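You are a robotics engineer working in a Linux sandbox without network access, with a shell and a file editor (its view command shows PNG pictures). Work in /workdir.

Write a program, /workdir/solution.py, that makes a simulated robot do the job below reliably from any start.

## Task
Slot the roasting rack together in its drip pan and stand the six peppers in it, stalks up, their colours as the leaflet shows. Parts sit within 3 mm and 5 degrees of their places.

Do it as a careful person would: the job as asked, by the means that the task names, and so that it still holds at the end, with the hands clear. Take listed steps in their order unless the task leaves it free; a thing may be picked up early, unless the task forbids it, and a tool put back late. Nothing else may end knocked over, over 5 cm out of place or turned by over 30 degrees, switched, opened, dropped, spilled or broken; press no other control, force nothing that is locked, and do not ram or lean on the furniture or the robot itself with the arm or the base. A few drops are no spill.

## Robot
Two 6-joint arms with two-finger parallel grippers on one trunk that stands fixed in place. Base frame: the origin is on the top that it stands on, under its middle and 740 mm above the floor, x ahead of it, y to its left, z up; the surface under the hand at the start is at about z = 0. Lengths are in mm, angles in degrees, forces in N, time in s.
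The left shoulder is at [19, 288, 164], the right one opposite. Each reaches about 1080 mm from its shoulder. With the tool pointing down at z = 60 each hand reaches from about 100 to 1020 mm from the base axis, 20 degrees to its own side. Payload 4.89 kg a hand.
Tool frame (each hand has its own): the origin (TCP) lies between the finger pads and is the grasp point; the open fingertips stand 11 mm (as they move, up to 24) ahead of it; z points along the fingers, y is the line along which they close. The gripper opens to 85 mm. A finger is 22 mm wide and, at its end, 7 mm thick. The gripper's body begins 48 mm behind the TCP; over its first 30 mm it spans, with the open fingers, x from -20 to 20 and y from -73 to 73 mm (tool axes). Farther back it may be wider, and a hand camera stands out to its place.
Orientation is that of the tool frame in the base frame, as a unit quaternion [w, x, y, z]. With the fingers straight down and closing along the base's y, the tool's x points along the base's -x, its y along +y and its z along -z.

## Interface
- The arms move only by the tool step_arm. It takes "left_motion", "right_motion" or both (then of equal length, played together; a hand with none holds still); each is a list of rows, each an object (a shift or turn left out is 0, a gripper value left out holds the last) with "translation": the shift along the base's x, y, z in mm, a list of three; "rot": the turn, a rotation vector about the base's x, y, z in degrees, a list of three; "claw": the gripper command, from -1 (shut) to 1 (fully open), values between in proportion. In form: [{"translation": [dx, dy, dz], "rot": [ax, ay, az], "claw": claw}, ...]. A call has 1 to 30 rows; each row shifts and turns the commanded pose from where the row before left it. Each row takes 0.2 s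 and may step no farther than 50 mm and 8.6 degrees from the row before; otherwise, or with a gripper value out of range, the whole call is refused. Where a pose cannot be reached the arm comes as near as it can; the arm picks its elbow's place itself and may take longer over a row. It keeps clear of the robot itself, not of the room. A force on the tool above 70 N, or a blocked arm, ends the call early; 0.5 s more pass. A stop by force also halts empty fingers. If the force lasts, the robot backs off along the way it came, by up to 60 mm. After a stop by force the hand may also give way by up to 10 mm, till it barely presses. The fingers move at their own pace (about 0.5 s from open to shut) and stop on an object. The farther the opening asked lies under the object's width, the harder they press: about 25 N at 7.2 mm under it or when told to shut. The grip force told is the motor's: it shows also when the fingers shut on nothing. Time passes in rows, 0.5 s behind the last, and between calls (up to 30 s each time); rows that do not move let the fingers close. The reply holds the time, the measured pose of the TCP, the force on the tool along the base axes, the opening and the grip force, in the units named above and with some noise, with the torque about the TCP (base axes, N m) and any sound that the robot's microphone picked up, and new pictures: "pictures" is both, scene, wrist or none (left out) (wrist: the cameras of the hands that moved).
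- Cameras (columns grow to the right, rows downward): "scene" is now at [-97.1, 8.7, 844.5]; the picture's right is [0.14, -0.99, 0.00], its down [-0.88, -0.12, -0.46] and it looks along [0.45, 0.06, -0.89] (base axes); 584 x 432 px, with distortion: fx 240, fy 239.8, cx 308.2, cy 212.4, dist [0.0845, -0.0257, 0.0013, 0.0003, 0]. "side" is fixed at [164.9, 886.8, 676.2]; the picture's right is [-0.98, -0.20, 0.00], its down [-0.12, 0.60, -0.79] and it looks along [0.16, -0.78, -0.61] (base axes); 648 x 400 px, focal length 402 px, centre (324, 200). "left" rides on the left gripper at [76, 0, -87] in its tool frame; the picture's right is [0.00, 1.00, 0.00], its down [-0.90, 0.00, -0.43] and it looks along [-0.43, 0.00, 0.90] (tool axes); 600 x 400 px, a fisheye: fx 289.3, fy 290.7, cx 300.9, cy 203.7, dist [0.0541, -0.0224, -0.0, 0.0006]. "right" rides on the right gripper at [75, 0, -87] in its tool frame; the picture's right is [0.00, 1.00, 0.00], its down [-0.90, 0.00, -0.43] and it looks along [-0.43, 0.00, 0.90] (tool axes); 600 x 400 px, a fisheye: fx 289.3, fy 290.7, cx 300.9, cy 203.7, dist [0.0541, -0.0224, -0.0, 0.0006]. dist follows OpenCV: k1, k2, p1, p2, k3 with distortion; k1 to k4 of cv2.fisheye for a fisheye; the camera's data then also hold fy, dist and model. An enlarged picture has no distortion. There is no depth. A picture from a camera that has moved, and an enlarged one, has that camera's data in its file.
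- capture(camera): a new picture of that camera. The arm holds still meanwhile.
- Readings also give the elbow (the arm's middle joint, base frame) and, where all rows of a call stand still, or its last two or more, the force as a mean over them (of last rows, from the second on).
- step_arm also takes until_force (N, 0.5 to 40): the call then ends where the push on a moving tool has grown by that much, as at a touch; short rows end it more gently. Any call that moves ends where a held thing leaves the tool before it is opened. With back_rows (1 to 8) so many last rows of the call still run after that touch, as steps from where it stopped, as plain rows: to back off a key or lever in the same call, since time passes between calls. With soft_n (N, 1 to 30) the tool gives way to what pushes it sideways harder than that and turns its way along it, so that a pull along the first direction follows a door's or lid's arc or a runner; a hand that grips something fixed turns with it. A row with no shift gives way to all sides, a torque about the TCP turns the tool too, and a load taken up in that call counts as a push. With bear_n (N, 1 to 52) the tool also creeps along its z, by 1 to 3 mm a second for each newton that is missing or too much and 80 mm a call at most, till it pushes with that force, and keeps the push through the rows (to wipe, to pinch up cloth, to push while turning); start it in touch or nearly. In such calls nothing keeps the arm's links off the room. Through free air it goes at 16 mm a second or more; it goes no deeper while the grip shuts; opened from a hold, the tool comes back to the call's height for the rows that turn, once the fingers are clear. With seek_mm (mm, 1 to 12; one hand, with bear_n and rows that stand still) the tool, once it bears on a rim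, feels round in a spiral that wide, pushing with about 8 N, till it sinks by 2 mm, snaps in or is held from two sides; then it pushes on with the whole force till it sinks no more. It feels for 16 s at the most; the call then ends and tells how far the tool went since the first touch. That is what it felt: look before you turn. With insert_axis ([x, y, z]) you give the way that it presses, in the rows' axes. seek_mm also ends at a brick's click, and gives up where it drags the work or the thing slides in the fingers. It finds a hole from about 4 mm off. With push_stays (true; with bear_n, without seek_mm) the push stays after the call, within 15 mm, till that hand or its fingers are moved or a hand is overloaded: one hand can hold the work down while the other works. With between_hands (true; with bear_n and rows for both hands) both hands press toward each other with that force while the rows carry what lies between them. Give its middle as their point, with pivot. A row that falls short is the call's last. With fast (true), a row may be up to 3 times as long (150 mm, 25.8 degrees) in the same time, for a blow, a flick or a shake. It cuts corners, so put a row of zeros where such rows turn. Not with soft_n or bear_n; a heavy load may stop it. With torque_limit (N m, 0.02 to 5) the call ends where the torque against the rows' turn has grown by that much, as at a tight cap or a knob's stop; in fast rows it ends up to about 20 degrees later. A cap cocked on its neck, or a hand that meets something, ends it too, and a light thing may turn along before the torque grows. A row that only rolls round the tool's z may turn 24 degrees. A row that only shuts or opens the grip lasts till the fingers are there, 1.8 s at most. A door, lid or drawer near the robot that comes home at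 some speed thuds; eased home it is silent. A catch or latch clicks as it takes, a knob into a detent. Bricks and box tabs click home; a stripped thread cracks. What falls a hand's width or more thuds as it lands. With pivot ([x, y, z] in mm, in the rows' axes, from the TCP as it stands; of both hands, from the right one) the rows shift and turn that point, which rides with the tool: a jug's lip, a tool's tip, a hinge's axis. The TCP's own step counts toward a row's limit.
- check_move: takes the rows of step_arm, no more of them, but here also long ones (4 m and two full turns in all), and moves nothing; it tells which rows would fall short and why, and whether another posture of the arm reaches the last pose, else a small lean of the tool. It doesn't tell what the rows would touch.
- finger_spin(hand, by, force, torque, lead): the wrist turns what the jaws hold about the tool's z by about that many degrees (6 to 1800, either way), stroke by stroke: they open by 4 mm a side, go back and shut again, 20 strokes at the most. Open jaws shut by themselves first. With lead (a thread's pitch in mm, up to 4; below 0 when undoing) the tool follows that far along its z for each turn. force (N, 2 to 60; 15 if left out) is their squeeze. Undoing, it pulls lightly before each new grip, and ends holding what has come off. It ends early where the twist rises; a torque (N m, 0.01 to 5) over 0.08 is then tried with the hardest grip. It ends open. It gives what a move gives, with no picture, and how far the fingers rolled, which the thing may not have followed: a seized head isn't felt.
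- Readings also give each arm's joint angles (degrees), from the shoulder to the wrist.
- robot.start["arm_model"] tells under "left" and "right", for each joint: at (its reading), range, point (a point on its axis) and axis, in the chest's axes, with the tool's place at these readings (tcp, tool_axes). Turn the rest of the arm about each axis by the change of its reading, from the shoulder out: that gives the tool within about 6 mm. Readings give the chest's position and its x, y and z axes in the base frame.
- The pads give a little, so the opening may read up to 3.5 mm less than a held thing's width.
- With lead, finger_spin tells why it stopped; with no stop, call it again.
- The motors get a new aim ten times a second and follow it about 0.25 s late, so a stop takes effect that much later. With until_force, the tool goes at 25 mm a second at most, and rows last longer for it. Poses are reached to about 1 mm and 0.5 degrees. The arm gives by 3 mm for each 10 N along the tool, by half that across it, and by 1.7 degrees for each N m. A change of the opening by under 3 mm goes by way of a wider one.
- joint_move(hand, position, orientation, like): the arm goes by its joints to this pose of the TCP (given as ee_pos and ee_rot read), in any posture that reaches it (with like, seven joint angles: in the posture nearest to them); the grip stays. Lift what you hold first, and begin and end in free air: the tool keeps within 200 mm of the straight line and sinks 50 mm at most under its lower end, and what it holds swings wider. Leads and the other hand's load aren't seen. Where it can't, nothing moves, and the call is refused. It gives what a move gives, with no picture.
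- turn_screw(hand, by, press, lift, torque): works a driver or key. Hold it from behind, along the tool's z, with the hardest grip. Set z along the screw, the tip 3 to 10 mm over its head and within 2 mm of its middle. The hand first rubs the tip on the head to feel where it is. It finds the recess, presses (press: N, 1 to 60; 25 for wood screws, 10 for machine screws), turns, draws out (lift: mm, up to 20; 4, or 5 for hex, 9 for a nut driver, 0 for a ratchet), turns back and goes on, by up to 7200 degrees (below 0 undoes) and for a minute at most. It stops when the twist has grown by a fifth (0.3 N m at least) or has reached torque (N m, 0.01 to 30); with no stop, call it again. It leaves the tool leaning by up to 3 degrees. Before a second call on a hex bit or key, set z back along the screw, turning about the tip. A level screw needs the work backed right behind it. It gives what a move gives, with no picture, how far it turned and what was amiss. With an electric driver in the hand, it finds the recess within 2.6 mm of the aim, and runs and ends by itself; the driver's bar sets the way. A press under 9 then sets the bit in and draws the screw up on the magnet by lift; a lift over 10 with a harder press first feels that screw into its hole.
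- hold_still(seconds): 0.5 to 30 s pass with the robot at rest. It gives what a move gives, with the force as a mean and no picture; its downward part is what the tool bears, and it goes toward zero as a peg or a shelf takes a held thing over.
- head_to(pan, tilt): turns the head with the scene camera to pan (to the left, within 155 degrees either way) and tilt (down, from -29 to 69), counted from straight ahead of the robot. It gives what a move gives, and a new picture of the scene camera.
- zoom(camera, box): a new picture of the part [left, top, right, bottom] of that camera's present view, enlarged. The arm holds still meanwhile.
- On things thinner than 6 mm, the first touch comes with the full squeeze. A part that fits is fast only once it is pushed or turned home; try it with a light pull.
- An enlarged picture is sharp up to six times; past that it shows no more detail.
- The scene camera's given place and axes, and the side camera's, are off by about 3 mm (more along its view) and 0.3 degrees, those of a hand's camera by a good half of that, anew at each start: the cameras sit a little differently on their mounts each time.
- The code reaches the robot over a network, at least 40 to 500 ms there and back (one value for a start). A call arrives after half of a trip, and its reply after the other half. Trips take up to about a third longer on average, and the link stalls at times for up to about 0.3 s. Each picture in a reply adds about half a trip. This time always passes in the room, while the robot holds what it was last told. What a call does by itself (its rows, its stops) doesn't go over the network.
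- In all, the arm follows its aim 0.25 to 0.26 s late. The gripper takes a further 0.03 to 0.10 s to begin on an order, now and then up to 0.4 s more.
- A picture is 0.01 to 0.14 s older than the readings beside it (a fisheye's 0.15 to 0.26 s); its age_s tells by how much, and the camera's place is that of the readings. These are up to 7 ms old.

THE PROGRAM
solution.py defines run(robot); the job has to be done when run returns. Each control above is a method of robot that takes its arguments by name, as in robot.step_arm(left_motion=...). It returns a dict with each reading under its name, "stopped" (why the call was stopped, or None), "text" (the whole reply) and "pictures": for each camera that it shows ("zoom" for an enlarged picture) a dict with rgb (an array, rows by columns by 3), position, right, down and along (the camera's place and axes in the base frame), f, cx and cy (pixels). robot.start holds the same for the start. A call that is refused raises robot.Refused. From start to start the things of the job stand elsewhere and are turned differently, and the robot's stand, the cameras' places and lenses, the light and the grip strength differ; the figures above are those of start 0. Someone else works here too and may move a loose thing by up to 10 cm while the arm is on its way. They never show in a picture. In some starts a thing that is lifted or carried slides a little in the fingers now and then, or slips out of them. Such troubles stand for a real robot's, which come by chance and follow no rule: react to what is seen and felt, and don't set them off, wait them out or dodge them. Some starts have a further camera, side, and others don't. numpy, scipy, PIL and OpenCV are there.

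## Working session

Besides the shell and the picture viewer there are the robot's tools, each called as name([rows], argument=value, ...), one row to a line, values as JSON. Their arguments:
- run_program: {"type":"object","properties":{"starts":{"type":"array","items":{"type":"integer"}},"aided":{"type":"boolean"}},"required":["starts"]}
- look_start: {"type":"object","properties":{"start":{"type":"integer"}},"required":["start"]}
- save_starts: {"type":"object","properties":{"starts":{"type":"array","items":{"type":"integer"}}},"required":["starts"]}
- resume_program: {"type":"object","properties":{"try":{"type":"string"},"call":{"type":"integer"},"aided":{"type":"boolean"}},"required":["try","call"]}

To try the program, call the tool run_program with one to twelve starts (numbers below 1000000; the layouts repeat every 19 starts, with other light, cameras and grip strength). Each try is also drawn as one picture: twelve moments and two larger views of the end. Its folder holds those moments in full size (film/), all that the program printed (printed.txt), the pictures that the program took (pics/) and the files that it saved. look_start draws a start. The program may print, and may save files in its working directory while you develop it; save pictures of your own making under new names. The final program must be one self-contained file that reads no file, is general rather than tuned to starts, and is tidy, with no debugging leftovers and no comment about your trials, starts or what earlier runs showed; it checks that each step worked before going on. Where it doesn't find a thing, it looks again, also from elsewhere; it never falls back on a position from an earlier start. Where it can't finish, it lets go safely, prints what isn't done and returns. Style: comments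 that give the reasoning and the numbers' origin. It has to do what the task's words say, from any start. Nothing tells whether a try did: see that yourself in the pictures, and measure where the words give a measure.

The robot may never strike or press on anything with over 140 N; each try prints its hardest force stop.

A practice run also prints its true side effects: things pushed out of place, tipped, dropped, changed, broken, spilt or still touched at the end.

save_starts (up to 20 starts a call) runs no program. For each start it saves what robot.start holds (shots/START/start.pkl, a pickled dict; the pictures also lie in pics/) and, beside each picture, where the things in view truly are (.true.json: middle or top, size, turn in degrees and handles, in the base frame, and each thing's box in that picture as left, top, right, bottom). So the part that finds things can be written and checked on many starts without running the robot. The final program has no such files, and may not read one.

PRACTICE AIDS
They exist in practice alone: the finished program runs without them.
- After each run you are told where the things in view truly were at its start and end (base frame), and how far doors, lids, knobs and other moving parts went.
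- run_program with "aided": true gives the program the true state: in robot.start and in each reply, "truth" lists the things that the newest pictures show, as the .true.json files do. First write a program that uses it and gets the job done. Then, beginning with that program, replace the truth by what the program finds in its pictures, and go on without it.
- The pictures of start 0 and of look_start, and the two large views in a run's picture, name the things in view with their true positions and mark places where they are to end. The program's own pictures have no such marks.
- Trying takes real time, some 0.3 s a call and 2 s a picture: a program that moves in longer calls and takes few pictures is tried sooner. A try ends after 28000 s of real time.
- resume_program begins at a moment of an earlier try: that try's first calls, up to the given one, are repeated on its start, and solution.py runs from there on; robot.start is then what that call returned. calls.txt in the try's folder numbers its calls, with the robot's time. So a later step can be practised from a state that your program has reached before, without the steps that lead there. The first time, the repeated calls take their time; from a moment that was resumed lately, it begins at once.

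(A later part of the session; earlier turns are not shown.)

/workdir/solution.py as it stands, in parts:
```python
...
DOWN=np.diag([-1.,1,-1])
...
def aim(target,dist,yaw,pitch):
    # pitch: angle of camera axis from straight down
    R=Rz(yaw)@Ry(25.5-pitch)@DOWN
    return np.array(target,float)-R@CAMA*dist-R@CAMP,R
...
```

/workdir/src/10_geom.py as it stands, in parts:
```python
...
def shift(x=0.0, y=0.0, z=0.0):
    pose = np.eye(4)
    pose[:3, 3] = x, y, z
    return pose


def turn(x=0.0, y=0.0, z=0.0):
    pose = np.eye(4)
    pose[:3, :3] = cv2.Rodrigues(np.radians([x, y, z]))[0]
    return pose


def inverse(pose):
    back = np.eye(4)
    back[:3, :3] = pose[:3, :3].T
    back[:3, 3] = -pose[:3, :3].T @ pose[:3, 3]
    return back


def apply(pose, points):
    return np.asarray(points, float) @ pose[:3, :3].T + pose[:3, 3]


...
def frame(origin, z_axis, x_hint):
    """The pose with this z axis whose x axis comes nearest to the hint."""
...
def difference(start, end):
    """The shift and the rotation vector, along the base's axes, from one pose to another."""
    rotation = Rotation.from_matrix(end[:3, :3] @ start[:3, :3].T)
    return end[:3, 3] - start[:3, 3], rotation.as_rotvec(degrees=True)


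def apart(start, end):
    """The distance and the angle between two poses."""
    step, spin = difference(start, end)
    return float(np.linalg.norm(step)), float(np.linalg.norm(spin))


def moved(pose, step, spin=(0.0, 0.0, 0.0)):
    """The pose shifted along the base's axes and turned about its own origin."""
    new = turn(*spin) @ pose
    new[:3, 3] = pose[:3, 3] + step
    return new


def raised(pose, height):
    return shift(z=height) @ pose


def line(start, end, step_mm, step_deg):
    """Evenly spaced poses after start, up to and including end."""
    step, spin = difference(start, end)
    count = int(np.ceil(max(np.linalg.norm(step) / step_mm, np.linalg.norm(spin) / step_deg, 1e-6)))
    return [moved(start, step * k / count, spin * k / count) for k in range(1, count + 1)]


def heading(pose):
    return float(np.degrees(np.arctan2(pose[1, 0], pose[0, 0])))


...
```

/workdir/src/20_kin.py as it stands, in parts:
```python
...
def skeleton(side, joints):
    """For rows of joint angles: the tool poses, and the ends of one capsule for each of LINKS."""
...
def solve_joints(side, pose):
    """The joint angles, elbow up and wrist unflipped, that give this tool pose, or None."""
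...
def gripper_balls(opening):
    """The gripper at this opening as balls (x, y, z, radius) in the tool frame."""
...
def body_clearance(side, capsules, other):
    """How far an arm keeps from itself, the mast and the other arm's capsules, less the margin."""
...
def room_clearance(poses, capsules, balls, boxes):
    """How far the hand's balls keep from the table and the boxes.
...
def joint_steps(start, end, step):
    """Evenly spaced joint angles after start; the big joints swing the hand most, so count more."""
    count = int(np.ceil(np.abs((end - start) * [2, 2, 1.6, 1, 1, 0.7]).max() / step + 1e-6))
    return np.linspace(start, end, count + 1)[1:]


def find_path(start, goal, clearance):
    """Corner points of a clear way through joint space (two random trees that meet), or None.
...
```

```bash
cd /workdir && cat > src/30_hand.py <<'EOF'


# --------------------------------------------------------------------------------------------
# Moving one hand
# --------------------------------------------------------------------------------------------

class Setback(Exception):
    """A step did not work out; the caller looks again and tries anew."""


class Hand:
    def __init__(self, robot, side):
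        self.robot, self.side = robot, side
        self.other = None
        self.load = np.zeros((0, 4))  # what it carries, as balls in the tool frame
        self.mount = np.eye(4)  # from the camera's stated place to its true one, in the tool frame
        self.note(robot.start)
        self.aim = self.pose  # the commanded pose, from which the rows of the next call count

    def note(self, reply):
        w, x, y, z = reply[self.side + "_ee_rot"]
        self.pose = shift(*reply[self.side + "_ee_pos"])
        self.pose[:3, :3] = Rotation.from_quat([x, y, z, w]).as_matrix()
        self.joints = np.delete(np.array(reply[self.side + "_joint angles"], float), 2)
        self.opening = float(reply[self.side + "_width"])
        self.force = np.array(reply[self.side + "_wrist_force"], float)
        self.reply = reply

    def rows(self, start, poses):
        steps = [difference(a, b) for a, b in zip([start] + poses, poses)]
        return [{"translation": step.tolist(), "rot": spin.tolist()} for step, spin in steps]

    def play(self, poses, opening=None, **options):
        """Moves through the poses, one to a row. Returns why it stopped early, or None."""
        for first in range(0, len(poses), 30):
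            part = poses[first:first + 30]
            rows = self.rows(self.aim, part)
            if opening is not None:
                rows[0]["claw"] = float(np.clip(2 * opening / FULL_OPENING - 1, -1, 1))
            reply = self.robot.step_arm(**{self.side + "_motion": rows}, **options)
            self.note(reply)
            distance, angle = apart(self.pose, part[-1])
            if reply["stopped"] or distance > 8 or angle > 4:
                self.aim = self.pose
                return reply["stopped"] or "fell short"
            self.aim = part[-1]
        return None

    def rest(self, rows=3):
        """Lets the arm settle; the force then read is a mean."""
        self.play([self.aim] * rows)

    def set_opening(self, opening):
        self.play([self.aim] * 4, opening)

    def go(self, goal, step=25.0):
        """A straight move through free air."""
        problem = self.play(line(self.aim, goal, step, step / 5) + [goal])
        if problem:
            raise Setback(f"the {self.side} hand was stopped: {problem}")

    def go_exactly(self, goal, step=15.0):
        """A straight move, followed by corrections of what the readings show to be left."""
        self.go(goal, step)
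        for _ in range(3):
            self.rest(2)
            distance, angle = apart(self.pose, goal)
            if distance < 0.25 and angle < 0.15:
                break
            self.go(moved(self.aim, *difference(self.pose, goal)))

    def clearance(self, joints, boxes, margin, opening=None, load=None, other=None):
        """The room that is left, beyond the margins, at each row of joint angles."""
        poses, capsules = skeleton(self.side, joints)
        balls = np.vstack([gripper_balls(self.opening if opening is None else opening),
                           self.load if load is None else load])
        others = skeleton(self.other.side, self.other.joints if other is None else other)[1][0]
        return np.minimum(body_clearance(self.side, capsules, others),
                          room_clearance(poses, capsules, balls, boxes) - margin)

    def reaches(self, poses, boxes, margin, **state):
        """The least clearance along straight moves through the poses; below 0 it can't be done."""
        path = poses[:1] + [p for a, b in zip(poses, poses[1:]) for p in line(a, b, 12.0, 6.0)]
        joints = []
        for pose in path:
            joints.append(solve_joints(self.side, pose))
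            if joints[-1] is None:
                return -np.inf
        if len(joints) > 1 and np.abs(np.diff(joints, axis=0)).max() > 30:
            return -np.inf
        return float(self.clearance(np.array(joints), boxes, margin, **state).min())

    def travel(self, joints, boxes, opening=None):
        """Goes to these joint angles on a way that keeps 15 mm off everything."""
        widest = max(self.opening, opening or 0.0)
        path = find_path(self.joints, joints, lambda q: self.clearance(q, boxes, 15.0, widest))
        if path is None:
            raise Setback(f"no clear way for the {self.side} arm")
        fine = np.vstack([joint_steps(a, b, 0.5) for a, b in zip(path, path[1:])])
        # Rows of at most 45 mm and 8 degrees; with a load, slower and with a gentle start and end.
        pace = 0.6 if len(self.load) else 1.0
        poses, last, goal = [], self.aim, skeleton(self.side, joints)[0][0]
        for pose in skeleton(self.side, fine)[0]:
            step = pose[:3, 3] - last[:3, 3]
            angle = np.degrees(np.arccos(np.clip((np.sum(pose[:3, :3] * last[:3, :3]) - 1) / 2, -1, 1)))
            ease = min(1.0, 0.4 + 0.3 * len(poses), 0.4 + np.linalg.norm(goal[:3, 3] - pose[:3, 3]) / 80)
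            if max(np.linalg.norm(step) / 38, angle / 7) >= pace * ease:
                poses += line(last, pose, 48.0, 8.4)
                last = pose
        problem = self.play(poses + line(last, goal, 48.0, 8.4) + [goal], opening)
        if problem:
            raise Setback(f"the {self.side} hand was stopped on its way: {problem}")
EOF
cat > src/40_parts.py <<'EOF'


# --------------------------------------------------------------------------------------------
# The parts, as measured in enlarged hand-camera pictures. Each has its origin in the middle of
# its underside, x along its length and z up; a pepper has it at its tip, with z to the stalk.
# --------------------------------------------------------------------------------------------

SHEET = 4.0  # thickness of the ends and rails
PAN_FLOOR, SOCKET_TOP, SOCKET_X = 3.0, 25.0, 95.0
END_SHOULDER, END_HEIGHT, NOTCH_Y = 60.0, 82.0, 54.0
RAIL_HEIGHT = 32.0
RACK_TOP = PAN_FLOOR + END_SHOULDER  # ends and rails are flush here and carry the plate
PLATE_THICKNESS, FIN_TOP = 3.0, 28.0
HOLES = [(x, y) for y in (32.0, -32.0) for x in (-56.0, 0.0, 56.0)]
HOLE_RADIUS = 14.9
BOARD_TOP = 10.0
# A pepper's radius along its axis, from the tip to the calyx.
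PEPPER_Z = np.array([0.0, 2.0, 5.0, 10.0, 18.0, 26.0, 38.0, 48.0, 58.0, 64.0, 70.0, 74.0, 76.0])
PEPPER_RADIUS = np.array([0.5, 3.5, 5.7, 7.9, 10.0, 11.6, 13.0, 14.2, 15.5, 16.0, 15.3, 13.0, 9.0])
PEPPER_SEAT = 53.5  # where it is as wide as a hole

SOLIDS = {
    "pan": [((-125, 125), (-85, 85), (0, PAN_FLOOR))]
    + [((-125, 125), (s * 80, s * 85), (0, 10)) for s in (-1, 1)]
    + [((s * 120, s * 125), (-85, 85), (0, 10)) for s in (-1, 1)]
    + [((s * 87.5, s * 102.5), (t * 32, t * 73.5), (0, SOCKET_TOP)) for s in (-1, 1) for t in (-1, 1)],
    "end": [((-68, 68), (-2, 2), (0, END_SHOULDER)), ((-16, 16), (-2, 2), (END_SHOULDER, END_HEIGHT))],
    "rail": [((-110, 110), (-2, 2), (0, RAIL_HEIGHT))],
    "plate": [((-108, 108), (-64, 64), (0, PLATE_THICKNESS)), ((-24, 24), (-3, 3), (0, FIN_TOP))],
    "pepper": [((-9, 9), (-9, 9), (0, 20)), ((-13, 13), (-13, 13), (20, 48)),
               ((-15, 15), (-15, 15), (48, 76)), ((-4, 4), (-4, 4), (76, 94))],
    "pepper board": [((-135, 135), (-125, 125), (0, BOARD_TOP))]
    + [((-45, 135), (s * 119, s * 125), (0, 24)) for s in (-1, 1)]
    + [((x - 3, x + 3), (-125, 125), (0, 24)) for x in (-42, 132)]
    + [((x - 9, x + 9), (-50, 50), (0, 22)) for x in (-115, -68)],
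    "rack board": [((-125, 125), (-125, 125), (0, BOARD_TOP))]
    + [((-60, 60), (y - 9, y + 9), (0, 22)) for y in (-100, -52)],
}


class Part:
    def __init__(self, kind, pose, colour=None):
        self.kind, self.pose, self.colour = kind, pose, colour

    def boxes(self):
        return [box(self.pose, *spans) for spans in SOLIDS[self.kind]]

    def balls(self):
        """The part as balls (x, y, z, radius) in its own frame, for when it is carried."""
        if self.kind == "pepper":
            heights = np.array([6.0, 14.0, 24.0, 36.0, 48.0, 62.0])
            radii = np.interp(heights, PEPPER_Z, PEPPER_RADIUS)
            return np.array([(0, 0, z, r) for z, r in zip(heights, radii)] + [(0, 0, 88, 6)])
        spans = SOLIDS[self.kind][0]
        axes = [np.linspace(low + 1.5, high - 1.5, int(np.ceil((high - low) / 16)) + (high - low > 5))
                for low, high in spans]
        return np.array([(*point, 1.5) for point in itertools.product(*axes)])
EOF
cat > dev/aid1.py <<'EOF'

import pickle,time
def true_pose(t):
    n=t['name']; c=np.array(t['centre'],float)
    if 'pepper' in n and 'board' not in n: return shift(*c)@turn(z=t['yaw'])@turn(y=t['tilt'])@shift(z=-47.5)
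    return shift(c[0],c[1],t['foot_top_z'][0])@turn(z=t['yaw'])
class Aid:
    def __init__(s,robot):
        s.robot=robot; s.hands={k:Hand(robot,k) for k in('left','right')}
        s.hands['left'].other=s.hands['right']; s.hands['right'].other=s.hands['left']
        s.parts=[]; s.fixed=[]; s.log=[]
        T={}
        for t in robot.start['truth']: T[t['name'],tuple(t['centre'])]=t
        kinds={'drip pan':'pan','rack end':'end','rack rail':'rail','holed plate':'plate','pepper board':'pepper board','rack board':'rack board'}
        for t in T.values():
            n=t['name']
            if n in kinds: s.parts.append(Part(kinds[n],true_pose(t)))
            elif n.endswith('pepper'): s.parts.append(Part('pepper',true_pose(t),n.split()[0]))
            elif 'leaflet' in n:
                L=shift(*t['centre'][:2],0)@turn(z=t['yaw']+90)@shift(-96,0,0)
                s.fixed+=[box(L@turn(y=35),(0,150),(-212,212),(0,325)),box(L,(185,400),(-1500,1500),(0,1500))]
    def of(s,k): return [p for p in s.parts if p.kind==k]
    def boxes(s,*skip): return s.fixed+[b for p in s.parts if p not in skip for b in p.boxes()]
    def truth(s,tag,name):
        r=s.robot.capture(camera='scene')
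        print(tag,[(t['centre'],t['yaw'],t['tilt']) for t in r['truth'] if name in t['name'] and 'board' not in t['name']])
    def snap(s,h,tag,box=None,**kw):
        r=s.robot.capture(camera=h.side) if box is None else s.robot.zoom(camera=h.side,box=box)
        s.log.append(dict(tag=tag,hand=h.side,pic=r['pictures'][h.side if box is None else 'zoom'],pose=h.pose,opening=h.opening,truth=r.get('truth'),**kw))
    def grasps(s,part):
        if part.kind=='end':
            for f in(0,180): yield 0,turn(z=f)@shift(z=END_HEIGHT+2)@DOWN,24
        if part.kind=='plate':
            for f in(0,180): yield 0,turn(z=f)@shift(z=FIN_TOP+2.5)@DOWN,26
        if part.kind=='rail':
            for f in(0,180):
                for off in(0,15,30,45,60,75):
                    for tilt in(0,-20,20,-35,35,-50,50):
                        for o in {off,-off}:
                            yield abs(off)+abs(tilt)*.5,turn(z=f)@shift(o,0,RAIL_HEIGHT-12)@turn(y=tilt)@DOWN@shift(z=-13),24
        if part.kind=='pepper':
            z=part.pose[:3,2]; F=inverse(part.pose)@frame(part.pose[:3,3],z,UP)
            for tilt in(45,38,52):
                for f in(0,180):
                    yield abs(tilt-45)+f/20,F@shift(1,0,64)@turn(y=tilt)@DOWN@turn(z=f)@shift(z=-14),46
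    def plan(s,part,targets,lift,hover):
        best=[]; B=s.boxes(part)
        for cost,G,op in sorted(s.grasps(part),key=lambda g:g[0]):
            if best and cost>min(b[0] for b in best): break
            for h in s.hands.values():
                pick=part.pose@G; pre=pick@shift(z=-50)
                load=part.balls(); load[:,:3]=apply(inverse(G),load[:,:3])
                kw=dict(opening=op,other=PARKED)
                c=h.reaches([pre,pick,raised(pick,lift)],B,0.0,**kw)
                if c<0: continue
                for T in targets:
                    place=T@G
                    c2=min(h.reaches([raised(place,hover),place],B,0.0,**kw),h.reaches([place,place@shift(z=-50)],B,0,**kw))
                    if c2<0: continue
                    dq=np.abs(solve_joints(h.side,pick)-solve_joints(h.side,place)).sum()
                    best.append((cost+dq/30+max(0,6-c2)*3,h,G,op,T,load,c,c2))
        return min(best,key=lambda b:b[0]) if best else None
    def move(s,part,targets,lift,hover,name):
        t0=time.process_time(); pl=s.plan(part,targets,lift,hover)
        if pl is None: print('NO PLAN',name); return
        cost,h,G,op,T,load,c,c2=pl
        print('==',name,h.side,'cost %.1f clear %.1f %.1f'%(cost,c,c2),'G',G[:3,3].round(),G[:3,2].round(2),'plan s %.1f'%(time.process_time()-t0))
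        if np.abs(h.other.joints-PARKED).max()>3: h.other.travel(PARKED,s.boxes())
        pick=part.pose@G; pre=pick@shift(z=-50)
        h.travel(solve_joints(h.side,pre),s.boxes(),op); h.rest(); print(' settle err',difference(h.pose,h.aim)[0].round(2),difference(h.pose,h.aim)[1].round(2)); s.snap(h,name+' pre'); f0=h.force
        h.go_exactly(pick); print(' pick err',np.round(apart(h.pose,pick),2),h.force)
        h.set_opening(27 if part.kind=='pepper' else 0); print(' width',h.opening,h.reply[h.side+'_grasp_force'],h.force,difference(pick,h.pose)[0].round(1)); s.snap(h,name+' grip')
        h.go(raised(pick,lift),10); h.load=load; h.rest(8); print(' weight',h.force-f0,h.reply[h.side+'_wrist_torque']); s.snap(h,name+' lifted')
        place=T@G
        h.travel(solve_joints(h.side,raised(place,hover)),s.boxes(part)); h.go_exactly(raised(place,hover)); s.snap(h,name+' hover'); s.truth(' hover',name); print('  want',raised(T,hover)[:3,3].round(1),round(heading(T)))
        r=h.play(line(h.aim,raised(place,-2.5),4,5),until_force=3 if part.kind=='pepper' else 8); print(' stop',r,'rel',difference(place,h.pose)[0].round(1),h.force,h.reply['time_s'])
        h.rest(); print(' rest rel',difference(place,h.pose)[0].round(1),h.force); s.snap(h,name+' placed')
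        h.set_opening(op-4); h.load=np.zeros((0,4)); part.pose=T
        h.go(h.pose@shift(z=-50),12); s.snap(h,name+' left'); s.truth(' end',name)
def run(robot):
    a=Aid(robot); pan=a.of('pan')[0]; P=pan.pose
    try:
        for h in a.hands.values(): h.travel(PARKED,a.boxes())
        for e,sx in zip(sorted(a.of('end'),key=lambda p:-p.pose[1,3]),(-1,1)):
            a.move(e,[P@shift(sx*95,0,3)@turn(z=f) for f in(90,-90)],35,40,'end')
        for e,sy in zip(sorted(a.of('rail'),key=lambda p:-p.pose[0,3]),(1,-1)):
            a.move(e,[P@shift(0,sy*54,31)@turn(z=f) for f in(0,180)],50,45,'rail')
        a.move(a.of('plate')[0],[P@shift(0,0,63)@turn(z=f) for f in(0,180)],50,35,'plate')
        free=list(a.of('pepper'))
        for (x,y),c in zip(HOLES,'green yellow red red yellow green'.split()):
            e=[p for p in free if p.colour==c][0]; free.remove(e)
            a.move(e,[P@shift(x,y,66-PEPPER_SEAT)@turn(z=f) for f in range(0,360,15)],60,65,c)
    finally: pickle.dump(a.log,open('log.pkl','wb'))
EOF
cat src/10* src/20* src/30* src/40* dev/aid1.py > solution.py
```

```text
(no output)
```

run_program(starts=[0], aided=true)

```text
start 0: the program crashed; ended at 119 s after 82 calls; force stops 0; side effects: none; picture: runs/007_start0/film.png
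truly, at the start (base frame, mm): drip pan middle [341.0, 107.0, 13.0], turned -89.0 degrees; rack end middle [340.0, -60.0, 51.0], turned 0.0 degrees; rack rail middle [228.0, 405.0, 26.0], turned -94.0 degrees; rack end middle [340.0, -107.0, 51.0], turned 0.0 degrees; rack rail middle [276.0, 401.0, 26.0], turned -94.0 degrees; holed plate middle [378.0, 395.0, 24.0], turned -94.0 degrees; red pepper middle [398.0, -223.0, 24.0], turned -4.0 degrees; yellow pepper middle [282.0, -170.0, 24.0], turned 4.0 degrees; green pepper middle [282.0, -276.0, 24.0], turned 3.0 degrees; green pepper middle [398.0, -170.0, 24.0], turned -175.0 degrees; yellow pepper middle [398.0, -276.0, 24.0], turned 178.0 degrees; red pepper middle [282.0, -223.0, 24.0], turned 174.0 degrees; roasting rack leaflet middle [611.0, 139.0, 133.0], turned -90.0 degrees; blue dish cloth middle [331.0, -422.0, 19.0]; pepper board middle [340.0, -175.0, 12.0], turned -90.0 degrees
truly, at the end (base frame, mm): drip pan middle [341.0, 107.0, 13.0], turned -89.0 degrees; rack end middle [339.0, 202.0, 46.0], turned 1.0 degrees; rack rail middle [230.0, 404.0, 26.0], turned -94.0 degrees; rack end middle [342.0, 12.0, 46.0], turned 1.0 degrees; rack rail middle [468.0, 177.0, 2.0], turned -93.0 degrees; holed plate middle [379.0, 393.0, 24.0], turned -94.0 degrees; red pepper middle [398.0, -223.0, 24.0], turned -4.0 degrees; yellow pepper middle [282.0, -170.0, 24.0], turned 4.0 degrees; green pepper middle [282.0, -276.0, 24.0], turned 3.0 degrees; green pepper middle [398.0, -170.0, 24.0], turned -175.0 degrees; yellow pepper middle [398.0, -276.0, 24.0], turned 178.0 degrees; red pepper middle [282.0, -223.0, 24.0], turned 174.0 degrees; roasting rack leaflet middle [611.0, 139.0, 133.0], turned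 -90.0 degrees; rack board middle [330.0, 397.0, 11.0], turned -94.0 degrees; pepper board middle [340.0, -175.0, 12.0], turned -90.0 degrees
1.6 [-0.7 -1.1  0.5] [-0.1  0.2  0.5]
 weight [-1.1  0.6 -0.9] [0.02, -0.02, -0.02]
 hover [([340.0, 202.0, 84.0], 1.0, 0), ([340.0, -107.0, 51.0], 0.0, 0)]
  want [339.3 202.   43. ] 1
 stop stopped in row 8 (right hand): the force on the tool changed by as much as was asked; the commanded pose now lies on the row's line, as far along as the tool got rel [ 0.3 -0.1 17.5] [-0.9 -0.3 -0.9] 42.4
 rest rel [ 0.3 -0.2 17.5] [-0.4 -0.1  0. ]
 end [([339.0, 202.0, 46.0], 1.0, 0), ([340.0, -107.0, 51.0], 0.0, 0)]
== end right cost 1.7 clear 45.7 44.6 G [ 0.  0. 84.] [ 0.  0. -1.] plan s 0.2
 settle err [0.8 0.3 0.5] [-0.34  0.34  0.  ]
 pick err [0.32 0.58] [ 0.7 -0.7 -0.1]
 width 3.8 20.6 [ 0.7  0.  -0.4] [ 0.   0.2 -0.1]
 weight [ 0.7  0.4 -1.5] [-0.01, 0.01, -0.01]
 hover [([339.0, 202.0, 46.0], 1.0, 0), ([343.0, 12.0, 84.0], 1.0, 0)]
  want [342.7  12.   43. ] 1
 stop stopped in row 7 (right hand): the force on the tool changed by as much as was asked; the commanded pose now lies on the row's line, as far along as the tool got rel [-0.2  0.5 19.2] [-0.6 -0.5 -0.4] 86.3
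 rest rel [-0.2  0.6 19.2] [ 0.4 -0.9 -1.4]
 end [([339.0, 202.0, 46.0], 1.0, 0), ([342.0, 12.0, 46.0], 1.0, 0)]
== rail right cost 5.0 clear 18.1 30.7 G [ 0.  0. 33.] [ 0.  0. -1.] plan s 0.1
 settle err [0.8 0.3 0.2] [0.25 0.23 0.13]
 pick err [0.88 0.42] [-0.1  0.2  0.3]
 width 21.0 24.8 [0.  0.6 0.3] [ 0.2 -0.2 -0.8]
 weight [-0.6 -1.3 -1.1] [0.0, 0.0, 0.01]
Traceback (most recent call last):
  File "solution.py", line 589, in run
    a.move(e,[P@shift(0,sy*54,31)@turn(z=f) for f in(0,180)],50,45,'rail')
    ~~~~~~^^^^^^^^^^^^^^^^^^^^^^^^^^^^^^^^^^^^^^^^^^^^^^^^^^^^^^^^^^^^^^^^
  File "solution.py", line 577, in move
    h.travel(solve_joints(h.side,raised(place,hover)),s.boxes(part)); h.go_exactly(raised(place,hover)); s.snap(h,name+' hover'); s.truth(' hover',name); print('  want',raised(T,hover)[:3,3].round(1),round(heading(T)))
    ~~~~~~~~^^^^^^^^^^^^^^^^^^^^^^^^^^^^^^^^^^^^^^^^^^^^^^^^^^^^^^^^
  File "solution.py", line 445, in travel
    raise Setback(f"the {self.side} hand was stopped on its way: {problem}")
<run_path>.Setback: the right hand was stopped on its way: stopped in row 15 (right hand): the held thing left the tool; the commanded pose is now the measured one
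```

```bash
cd /workdir; D=$(ls -d runs/* | tail -1); head -70 $D/printed.txt | cut -c1-220
```

```text
== end right cost 3.8 clear 20.5 44.6 G [ 0.  0. 84.] [ 0.  0. -1.] plan s 0.2
 settle err [-1.1  0.6 -0.8] [ 0.23 -0.11 -0.11]
 pick err [0.73 0.43] [-0.5  0.6 -0.4]
 width 3.7 21.6 [-0.7 -1.1  0.5] [-0.1  0.2  0.5]
 weight [-1.1  0.6 -0.9] [0.02, -0.02, -0.02]
 hover [([340.0, 202.0, 84.0], 1.0, 0), ([340.0, -107.0, 51.0], 0.0, 0)]
  want [339.3 202.   43. ] 1
 stop stopped in row 8 (right hand): the force on the tool changed by as much as was asked; the commanded pose now lies on the row's line, as far along as the tool got rel [ 0.3 -0.1 17.5] [-0.9 -0.3 -0.9] 42.4
 rest rel [ 0.3 -0.2 17.5] [-0.4 -0.1  0. ]
 end [([339.0, 202.0, 46.0], 1.0, 0), ([340.0, -107.0, 51.0], 0.0, 0)]
== end right cost 1.7 clear 45.7 44.6 G [ 0.  0. 84.] [ 0.  0. -1.] plan s 0.2
 settle err [0.8 0.3 0.5] [-0.34  0.34  0.  ]
 pick err [0.32 0.58] [ 0.7 -0.7 -0.1]
 width 3.8 20.6 [ 0.7  0.  -0.4] [ 0.   0.2 -0.1]
 weight [ 0.7  0.4 -1.5] [-0.01, 0.01, -0.01]
 hover [([339.0, 202.0, 46.0], 1.0, 0), ([343.0, 12.0, 84.0], 1.0, 0)]
  want [342.7  12.   43. ] 1
 stop stopped in row 7 (right hand): the force on the tool changed by as much as was asked; the commanded pose now lies on the row's line, as far along as the tool got rel [-0.2  0.5 19.2] [-0.6 -0.5 -0.4] 86.3
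 rest rel [-0.2  0.6 19.2] [ 0.4 -0.9 -1.4]
 end [([339.0, 202.0, 46.0], 1.0, 0), ([342.0, 12.0, 46.0], 1.0, 0)]
== rail right cost 5.0 clear 18.1 30.7 G [ 0.  0. 33.] [ 0.  0. -1.] plan s 0.1
 settle err [0.8 0.3 0.2] [0.25 0.23 0.13]
 pick err [0.88 0.42] [-0.1  0.2  0.3]
 width 21.0 24.8 [0.  0.6 0.3] [ 0.2 -0.2 -0.8]
 weight [-0.6 -1.3 -1.1] [0.0, 0.0, 0.01]
Traceback (most recent call last):
  File "solution.py", line 589, in run
    a.move(e,[P@shift(0,sy*54,31)@turn(z=f) for f in(0,180)],50,45,'rail')
    ~~~~~~^^^^^^^^^^^^^^^^^^^^^^^^^^^^^^^^^^^^^^^^^^^^^^^^^^^^^^^^^^^^^^^^
  File "solution.py", line 577, in move
    h.travel(solve_joints(h.side,raised(place,hover)),s.boxes(part)); h.go_exactly(raised(place,hover)); s.snap(h,name+' hover'); s.truth(' hover',name); print('  want',raised(T,hover)[:3,3].round(1),round(heading(T)))
    ~~~~~~~~^^^^^^^^^^^^^^^^^^^^^^^^^^^^^^^^^^^^^^^^^^^^^^^^^^^^^^^^
  File "solution.py", line 445, in travel
    raise Setback(f"the {self.side} hand was stopped on its way: {problem}")
<run_path>.Setback: the right hand was stopped on its way: stopped in row 15 (right hand): the held thing left the tool; the commanded pose is now the measured one
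```

```bash
cd /workdir; cat src/10* src/20* src/30* src/40* > solution.py; cat >> solution.py <<'EOF'
def run(robot):
    h=Hand(robot,'right'); h.other=Hand(robot,'left')
    G=shift(400,-150,200)@DOWN
    def show(tag):
        s,r=difference(G,h.pose); a,b=difference(G,h.aim); print(tag,'meas',s.round(1),r.round(2),'aim',a.round(2),b.round(2),h.joints)
    h.go(G); show('arrive')
    for i in range(3): h.rest(3); show('rest')
    h.note(robot.hold_still(seconds=3)); show('hold3')
    for i in range(6): h.go(moved(h.aim,[0.3,0,0])); show('+x')
    for i in range(6): h.go(moved(h.aim,[-0.3,0,0])); show('-x')
    for i in range(5): h.go(moved(h.aim,[0,0,0],[0,0,0.2])); show('+rz')
    for i in range(5): h.go(moved(h.aim,[0,0,0],[0,0,-0.2])); show('-rz')
    for d in([0,0,20],[0,0,20],[0,0,-20],[20,0,0],[0,20,0],[0,0,3]):
        h.go(moved(G,d)); h.go(G); show('from %s'%d)
    for i in range(4):
        h.go(moved(h.aim,*difference(h.pose,G))); show('corr')
    p=robot.capture(camera='right'); print(p.keys()); c=p['pictures']['right']; print(c['position'],c['right'],c['along']); print(h.reply['text'])
EOF
```

```text
(no output)
```

run_program(starts=[0], aided=true)

```text
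start 0: the program ran to its end; ended at 55 s after 44 calls; force stops 0; side effects: none; picture: runs/008_start0/film.png
truly, at the start (base frame, mm): drip pan middle [341.0, 107.0, 13.0], turned -89.0 degrees; rack end middle [340.0, -60.0, 51.0], turned 0.0 degrees; rack rail middle [228.0, 405.0, 26.0], turned -94.0 degrees; rack end middle [340.0, -107.0, 51.0], turned 0.0 degrees; rack rail middle [276.0, 401.0, 26.0], turned -94.0 degrees; holed plate middle [378.0, 395.0, 24.0], turned -94.0 degrees; red pepper middle [398.0, -223.0, 24.0], turned -4.0 degrees; yellow pepper middle [282.0, -170.0, 24.0], turned 4.0 degrees; green pepper middle [282.0, -276.0, 24.0], turned 3.0 degrees; green pepper middle [398.0, -170.0, 24.0], turned -175.0 degrees; yellow pepper middle [398.0, -276.0, 24.0], turned 178.0 degrees; red pepper middle [282.0, -223.0, 24.0], turned 174.0 degrees; roasting rack leaflet middle [611.0, 139.0, 133.0], turned -90.0 degrees; blue dish cloth middle [331.0, -422.0, 19.0]; pepper board middle [340.0, -175.0, 12.0], turned -90.0 degrees
truly, at the end (base frame, mm): drip pan middle [341.0, 107.0, 13.0], turned -89.0 degrees; rack end middle [340.0, -60.0, 51.0], turned 0.0 degrees; rack rail middle [228.0, 405.0, 26.0], turned -94.0 degrees; rack end middle [340.0, -107.0, 51.0], turned 0.0 degrees; rack rail middle [276.0, 401.0, 26.0], turned -94.0 degrees; holed plate middle [378.0, 395.0, 24.0], turned -94.0 degrees; red pepper middle [398.0, -223.0, 24.0], turned -4.0 degrees; yellow pepper middle [282.0, -170.0, 24.0], turned 4.0 degrees; green pepper middle [282.0, -276.0, 24.0], turned 3.0 degrees; green pepper middle [398.0, -170.0, 24.0], turned -175.0 degrees; yellow pepper middle [398.0, -276.0, 24.0],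 turned 178.0 degrees; red pepper middle [282.0, -223.0, 24.0], turned 174.0 degrees; pepper board middle [340.0, -175.0, 12.0], turned -90.0 degrees; roasting rack leaflet middle [611.0, 139.0, 133.0], turned -90.0 degrees; blue dish cloth middle [331.0, -422.0, 19.0]
0.  0.  0.8] [ 20.5  -7.  118.5 111.5  90.   19.5]
-rz meas [-0.2  0.1 -0.2] [0.   0.   0.46] aim [0. 0. 0.] [0.  0.  0.6] [ 20.5  -7.  118.5 111.5  90.   20. ]
-rz meas [-0.2  0.1 -0.2] [0.   0.   0.46] aim [0. 0. 0.] [0.  0.  0.4] [ 20.5  -7.  118.5 111.5  90.   20. ]
-rz meas [-0.2  0.1 -0.2] [0. 0. 0.] aim [0. 0. 0.] [0.  0.  0.2] [ 20.5  -7.  118.5 111.5  90.   20.5]
-rz meas [-0.2  0.1 -0.2] [0. 0. 0.] aim [0. 0. 0.] [0. 0. 0.] [ 20.5  -7.  118.5 111.5  90.   20.5]
from [0, 0, 20] meas [-1.5 -0.1  0.1] [0.   0.   0.11] aim [0. 0. 0.] [0. 0. 0.] [ 20.6  -7.1 118.6 111.4  90.   20.5]
from [0, 0, 20] meas [-1.5 -0.7  0.4] [0. 0. 0.] aim [0. 0. 0.] [0. 0. 0.] [ 20.4  -7.2 118.6 111.4  90.   20.4]
from [0, 0, -20] meas [-1.8 -0.3 -0.4] [0. 0. 0.] aim [0. 0. 0.] [0. 0. 0.] [ 20.5  -7.2 118.8 111.5  90.   20.5]
from [20, 0, 0] meas [-0.3  0.4  0.5] [0. 0. 0.] aim [0. 0. 0.] [0. 0. 0.] [ 20.5  -7.  118.5 111.4  90.   20.5]
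from [0, 20, 0] meas [-1.   0.7 -0.8] [0.   0.   0.11] aim [0. 0. 0.] [0. 0. 0.] [ 20.6  -7.  118.7 111.6  90.   20.5]
from [0, 0, 3] meas [-0.9 -0.2 -0.3] [0. 0. 0.] aim [0. 0. 0.] [0. 0. 0.] [ 20.5  -7.1 118.7 111.5  90.   20.4]
corr meas [ 0.1  0.  -0.4] [0. 0. 0.] aim [0.9 0.2 0.3] [0. 0. 0.] [ 20.5  -7.  118.6 111.6  90.   20.4]
corr meas [-0.3 -0.3  0.9] [0. 0. 0.] aim [0.8 0.2 0.7] [0. 0. 0.] [ 20.5  -7.1 118.4 111.3  90.   20.4]
corr meas [0.9 0.  0. ] [0. 0. 0.] aim [ 1.1  0.5 -0.2] [0. 0. 0.] [ 20.4  -6.9 118.4 111.5  90.   20.4]
corr meas [-0.3 -0.2 -0.1] [0. 0. 0.] aim [ 0.2  0.5 -0.2] [0. 0. 0.] [ 20.5  -7.  118.5 111.5  90.   20.4]
dict_keys(['stopped', 'text', 'taken', 'truth', 'pictures'])
[ 324.4 -151.1  287.6] [ 9.0e-04  1.0e+00 -1.2e-03] [ 0.4297 -0.0015 -0.903 ]
time_s: 54.9
left_ee_pos: [546.3, 127.2, 330.4]
left_ee_rot: [0.0, -0.001, 1.0, 0.0]
left_wrist_force: [0.0, 1.0, -0.5]
left_wrist_torque: [-0.01, 0.01, 0.02]
left_width: 85.2
left_grasp_force: 0.1
left_joint angles: [17.4, 8.1, 0.0, 83.8, 91.8, 90.0, 17.4]
left_elbow: [115.3, 394.8, 585.2]
right_ee_pos: [399.7, -150.2, 199.9]
right_ee_rot: [0.0, 0.0, 1.0, 0.0]
right_wrist_force: [-0.2, -0.3, 0.4]
right_wrist_torque: [0.01, 0.01, 0.01]
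right_width: 85.1
right_grasp_force: 0.0
right_joint angles: [20.5, -7.0, 0.0, 118.5, 111.5, 90.0, 20.4]
right_elbow: [11.1, -430.4, 585.6]
right joints allow a turn about the tool's z of: [150.0, -190.0]
chest position: [-0.1, 0.0, 164.2]
chest axes: [[1.0, 0.0, 0.0], [0.0, 1.0, 0.0], [0.0, 0.0, 1.0]]
head pan, tilt: [7.9, 62.7]
```

```bash
cd /workdir; D=$(ls -d runs/* | tail -1); head -22 $D/printed.txt | cut -c1-220
```

```text
arrive meas [-0.8  0.4  0.9] [0. 0. 0.] aim [0. 0. 0.] [0. 0. 0.] [ 20.6  -7.1 118.5 111.3  90.   20.6]
rest meas [-0.7  0.3  1. ] [0. 0. 0.] aim [0. 0. 0.] [0. 0. 0.] [ 20.6  -7.1 118.5 111.3  90.   20.5]
rest meas [-0.7  0.3  1. ] [0. 0. 0.] aim [0. 0. 0.] [0. 0. 0.] [ 20.6  -7.1 118.5 111.3  90.   20.5]
rest meas [-0.7  0.3  1. ] [0. 0. 0.] aim [0. 0. 0.] [0. 0. 0.] [ 20.6  -7.1 118.5 111.3  90.   20.5]
hold3 meas [-0.7  0.3  1. ] [0. 0. 0.] aim [0. 0. 0.] [0. 0. 0.] [ 20.6  -7.1 118.5 111.3  90.   20.5]
+x meas [0.1 0.4 1.1] [0. 0. 0.] aim [0.3 0.  0. ] [0. 0. 0.] [ 20.5  -7.  118.4 111.3  90.   20.5]
+x meas [0.1 0.3 0.6] [0. 0. 0.] aim [0.6 0.  0. ] [0. 0. 0.] [ 20.5  -7.  118.4 111.4  90.   20.5]
+x meas [0.1 0.3 0.6] [0. 0. 0.] aim [0.9 0.  0. ] [0. 0. 0.] [ 20.5  -7.  118.4 111.4  90.   20.5]
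+x meas [ 0.6 -0.3  0.5] [0. 0. 0.] aim [1.2 0.  0. ] [0. 0. 0.] [ 20.4  -6.9 118.4 111.4  90.   20.4]
+x meas [ 1.4 -0.1  0.1] [0. 0. 0.] aim [1.5 0.  0. ] [0. 0. 0.] [ 20.4  -6.8 118.3 111.5  90.   20.4]
+x meas [ 1.3 -0.1  0.2] [0. 0. 0.] aim [1.8 0.  0. ] [0. 0. 0.] [ 20.4  -6.8 118.3 111.5  90.   20.4]
-x meas [ 1.3 -0.1  0.2] [0. 0. 0.] aim [1.5 0.  0. ] [0. 0. 0.] [ 20.4  -6.8 118.3 111.5  90.   20.4]
-x meas [ 1.3 -0.1  0.2] [0. 0. 0.] aim [1.2 0.  0. ] [0. 0. 0.] [ 20.4  -6.8 118.3 111.5  90.   20.4]
-x meas [ 0.5 -0.2  0.4] [0. 0. 0.] aim [0.9 0.  0. ] [0. 0. 0.] [ 20.4  -7.  118.4 111.5  90.   20.4]
-x meas [0.4 1.  0.6] [0. 0. 0.] aim [0.6 0.  0. ] [0. 0. 0.] [ 20.6  -6.9 118.3 111.5  90.   20.5]
-x meas [-0.2  0.1  0. ] [0. 0. 0.] aim [0.3 0.  0. ] [0. 0. 0.] [ 20.5  -7.  118.5 111.5  90.   20.5]
-x meas [-0.2  0.1 -0.1] [0. 0. 0.] aim [0. 0. 0.] [0. 0. 0.] [ 20.5  -7.  118.5 111.5  90.   20.5]
+rz meas [-0.2  0.1 -0.1] [0. 0. 0.] aim [0. 0. 0.] [0.  0.  0.2] [ 20.5  -7.  118.5 111.5  90.   20.5]
+rz meas [-0.2  0.1 -0.1] [0.   0.   0.46] aim [0. 0. 0.] [0.  0.  0.4] [ 20.5  -7.  118.5 111.5  90.   20. ]
+rz meas [-0.2  0.1 -0.1] [0.   0.   0.46] aim [0. 0. 0.] [0.  0.  0.6] [ 20.5  -7.  118.5 111.5  90.   20. ]
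+rz meas [-0.2  0.1 -0.1] [0.   0.   0.46] aim [0. 0. 0.] [0.  0.  0.8] [ 20.5  -7.  118.5 111.5  90.   20. ]
+rz meas [-0.2  0.1 -0.2] [0.   0.   1.15] aim [0. 0. 0.] [0. 0. 1.] [ 20.5  -7.  118.5 111.5  90.   19.5]
```

```bash
cd /workdir && python3 - <<'EOF'
import re
def sub(f,a,b):
    s=open(f).read(); assert a in s,(f,a); open(f,'w').write(s.replace(a,b))
sub('src/40_parts.py','PAN_FLOOR, SOCKET_TOP, SOCKET_X = 3.0','PAN_FLOOR, SOCKET_TOP, SOCKET_X = 5.0')
sub('src/30_hand.py','''        self.go(goal, step)
        for _ in range(3):
            self.rest(2)
            distance, angle = apart(self.pose, goal)
            if distance < 0.25 and angle < 0.15:
                break
            self.go(moved(self.aim, *difference(self.pose, goal)))''','''        self.go(goal, step)
        for _ in range(6):
            step, spin = difference(self.pose, goal)
            if np.linalg.norm(step * [1, 1, 0.5]) < 0.55 and np.linalg.norm(spin) < 0.35:
                break
            self.go(moved(self.aim, 0.7 * step, 0.7 * spin))''')
sub('dev/aid1.py',"shift(o,0,RAIL_HEIGHT-12)@turn(y=tilt)@DOWN@shift(z=-13),24","shift(o,0,14.5+24.4*np.cos(np.radians(tilt))+11*abs(np.sin(np.radians(tilt))))@shift(-12*np.tan(np.radians(-tilt))*0.6)@turn(y=tilt)@DOWN,24")
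sub('dev/aid1.py',"    def of(s,k)","""        if not s.of('rack board'):
            r=min(s.of('rail'),key=lambda p:p.pose[0,3]); s.parts.append(Part('rack board',r.pose@shift(0,100,-10)))
    def of(s,k)""")
sub('dev/aid1.py',"""        r=h.play(line(h.aim,raised(place,-2.5),4,5),until_force=3 if part.kind=='pepper' else 8); print(' stop',r,'rel',difference(place,h.pose)[0].round(1),h.force,h.reply['time_s'])
        h.rest(); print(' rest rel',difference(place,h.pose)[0].round(1),h.force); s.snap(h,name+' placed')""",
"""        h.go_exactly(raised(place,dict(end=24,rail=35,plate=26,pepper=25)[part.kind])); h.rest(5); f1=h.force
        for k in range(4):
            goal=raised(h.aim,place[2,3]-3-h.aim[2,3])
            r=h.play(line(h.aim,goal,3,5),until_force=3 if part.kind=='pepper' else 8); a=difference(place,h.pose)[0].round(1),(h.force-f1).round(1)
            h.rest(); print(' stop',bool(r),*a,' rest rel',difference(place,h.pose)[0].round(1),(h.force-f1).round(1),h.reply[h.side+'_wrist_torque'])
            if h.pose[2,3]-place[2,3]<1 or h.force[2]-f1[2]>(2 if part.kind=='pepper' else 12): break
        s.snap(h,name+' placed')""")
sub('dev/aid1.py',"shift(sx*95,0,3)","shift(sx*95,0,5)");sub('dev/aid1.py',"sy*54,31","sy*54,33");sub('dev/aid1.py',"shift(0,0,63)","shift(0,0,65)");sub('dev/aid1.py',"66-PEPPER","68-PEPPER")
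sub('dev/aid1.py',"h.rest(); print(' settle err',difference(h.pose,h.aim)[0].round(2),difference(h.pose,h.aim)[1].round(2));","h.rest(8);")
sub('dev/aid1.py',"if name in t['name'] and 'board' not in t['name']]","if (name in t['name'] or 'pan' in t['name']) and 'board' not in t['name'] and abs(t['centre'][1]-150)<200]")
EOF
cat src/10* src/20* src/30* src/40* dev/aid1.py > solution.py
```

```text
(no output)
```

run_program(starts=[0], aided=true)

```text
start 0: the program ran to its end; ended at 275 s after 176 calls; force stops 0; side effects: none; picture: runs/009_start0/film.png
truly, at the start (base frame, mm): drip pan middle [341.0, 107.0, 13.0], turned -89.0 degrees; rack end middle [340.0, -60.0, 51.0], turned 0.0 degrees; rack rail middle [228.0, 405.0, 26.0], turned -94.0 degrees; rack end middle [340.0, -107.0, 51.0], turned 0.0 degrees; rack rail middle [276.0, 401.0, 26.0], turned -94.0 degrees; holed plate middle [378.0, 395.0, 24.0], turned -94.0 degrees; red pepper middle [398.0, -223.0, 24.0], turned -4.0 degrees; yellow pepper middle [282.0, -170.0, 24.0], turned 4.0 degrees; green pepper middle [282.0, -276.0, 24.0], turned 3.0 degrees; green pepper middle [398.0, -170.0, 24.0], turned -175.0 degrees; yellow pepper middle [398.0, -276.0, 24.0], turned 178.0 degrees; red pepper middle [282.0, -223.0, 24.0], turned 174.0 degrees; roasting rack leaflet middle [611.0, 139.0, 133.0], turned -90.0 degrees; blue dish cloth middle [331.0, -422.0, 19.0]; pepper board middle [340.0, -175.0, 12.0], turned -90.0 degrees
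truly, at the end (base frame, mm): drip pan middle [341.0, 22.0, 13.0], turned -94.0 degrees; rack end middle [347.0, 118.0, 46.0], turned -4.0 degrees; rack rail middle [264.0, 34.0, 42.0], turned -80.0 degrees; rack end middle [337.0, -71.0, 56.0], turned -3.0 degrees; rack rail middle [396.0, 37.0, 46.0], turned -81.0 degrees; holed plate middle [333.0, 42.0, 69.0], turned -86.0 degrees; red pepper middle [388.0, -279.0, 24.0], turned -85.0 degrees; yellow pepper middle [275.0, -236.0, 24.0], turned 75.0 degrees; green pepper middle [267.0, -334.0, 24.0], turned 23.0 degrees; green pepper middle [390.0, -227.0, 24.0], turned -101.0 degrees; yellow pepper middle [384.0, -355.0, 24.0], turned 95.0 degrees; red pepper middle [275.0, -267.0, 24.0], turned -109.0 degrees; roasting rack leaflet middle [611.0, 139.0, 133.0], turned -90.0 degrees; rack board middle [328.0, 398.0, 11.0], turned -94.0 degrees; pepper board middle [332.0, -238.0, 12.0], turned -94.0 degrees
7 [ 0.3 -0.8 -0.8] [-0.4 -0.2  0.4]
 weight [ 0.4 -0.1 -0.6] [-0.02, -0.02, 0.02]
 hover [([343.0, 96.0, 13.0], -91.0, 0), ([395.0, 109.0, 93.0], -89.0, 1)]
  want [395.  107.9  78. ] -89
 stop True [ 0.8  0.8 23. ] [ 0.9 -1.  -1.6]  rest rel [-0.1  0.4 23.3] [ 1.6  0.8 -1.2] [0.13, 0.0, 0.07]
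 stop True [ 0.4  0.8 15.3] [ 0.1 -2.8 -1.2]  rest rel [-0.3  0.6 15.6] [-0.1  0.7 -0.5] [0.18, -0.04, 0.09]
 stop True [ 0.   0.9 15.2] [ 0.9 -2.  -1.5]  rest rel [-0.7  0.5 15.7] [-0.4  1.4 -0.6] [0.16, -0.03, 0.08]
 stop True [-0.4  1.6  9.8] [-0.3 -1.8 -0.7]  rest rel [-0.5  1.5 10.2] [0.  1.5 1.3] [0.14, 0.0, 0.04]
 end [([343.0, 96.0, 13.0], -91.0, 0), ([395.0, 114.0, 56.0], -89.0, 19)]
== rail right cost 20.3 clear 0.5 38.3 G [-15.   0.  39.] [ 0.  0. -1.] plan s 0.2
 pick err [0.24 0.26] [-0.2 -0.4 -0.1]
 width 3.8 21.5 [ 0.3 -0.7  0. ] [-0.1 -0.1  0.2]
 weight [-1.2  0.4  0.5] [-0.01, -0.04, 0.02]
 hover [([343.0, 96.0, 13.0], -91.0, 0), ([287.0, 106.0, 93.0], -89.0, 0), ([395.0, 114.0, 56.0], -89.0, 19)]
  want [287.  106.1  78. ] -89
 stop True [-0.   0.3 29.5] [ 0.  -0.1  0.2]  rest rel [ 0.1  0.4 29.8] [ 1.1 -0.1 -0.2] [0.16, 0.02, -0.03]
 stop True [-0.   0.6 29.5] [ 0.1 -0.6  1.5]  rest rel [-0.   0.7 29.6] [ 1.3 -0.4 -0.5] [0.04, -0.02, -0.07]
 stop True [-0.   0.7 29.5] [ 0.9 -1.5  0.8]  rest rel [-0.   0.8 29.5] [ 1.4 -0.8  0.4] [0.08, 0.0, -0.02]
 stop True [-0.   0.4 29.4] [ 0.3 -0.6  1.1]  rest rel [-0.   0.4 29.4] [-0.3 -1.4  0.6] [0.07, -0.02, 0.01]
 end [([343.0, 96.0, 13.0], -91.0, 0), ([284.0, 106.0, 74.0], -89.0, 13), ([395.0, 113.0, 55.0], -89.0, 19)]
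== plate left cost 4.7 clear 5.8 32.8 G [ 0.  0. 30.] [ 0.  0. -1.] plan s 0.2
 pick err [0.52 0.27] [ 0.7 -0.5  0.4]
 width 5.8 24.3 [-0.1 -0.1  0.8] [0.  0.5 0.1]
 weight [-0.5  0.4 -1.7] [-0.01, 0.03, -0.02]
 hover [([341.0, 22.0, 13.0], -94.0, 0), ([341.0, 110.0, 110.0], -89.0, 27)]
  want [341. 107. 100.] -89
 stop True [ 0.3  0.3 24.5] [-0.5 -0.4 -9. ]  rest rel [ 0.   1.3 24.8] [-0.7 -1.4 -7.4] [0.0, -0.01, -0.01]
 stop True [ 0.   1.5 24.4] [-1.3 -0.6 -8.9]  rest rel [ 0.   1.4 24.6] [-1.5  0.  -8. ] [-0.02, 0.01, 0.01]
 stop True [-0.3  1.1 24.3] [-0.3  0.2 -7.8]  rest rel [-0.2  1.  24.4] [-0.2 -0.6 -8.7] [0.0, 0.02, 0.0]
 stop True [-0.3  0.9 24.1] [ 0.  -0.2 -7.8]  rest rel [-0.2  0.8 24.1] [-0.4 -0.2 -8.6] [0.03, -0.04, -0.01]
 end [([341.0, 22.0, 13.0], -94.0, 0), ([333.0, 42.0, 69.0], -86.0, 24)]
NO PLAN green
NO PLAN yellow
NO PLAN red
NO PLAN red
NO PLAN yellow
NO PLAN green
```

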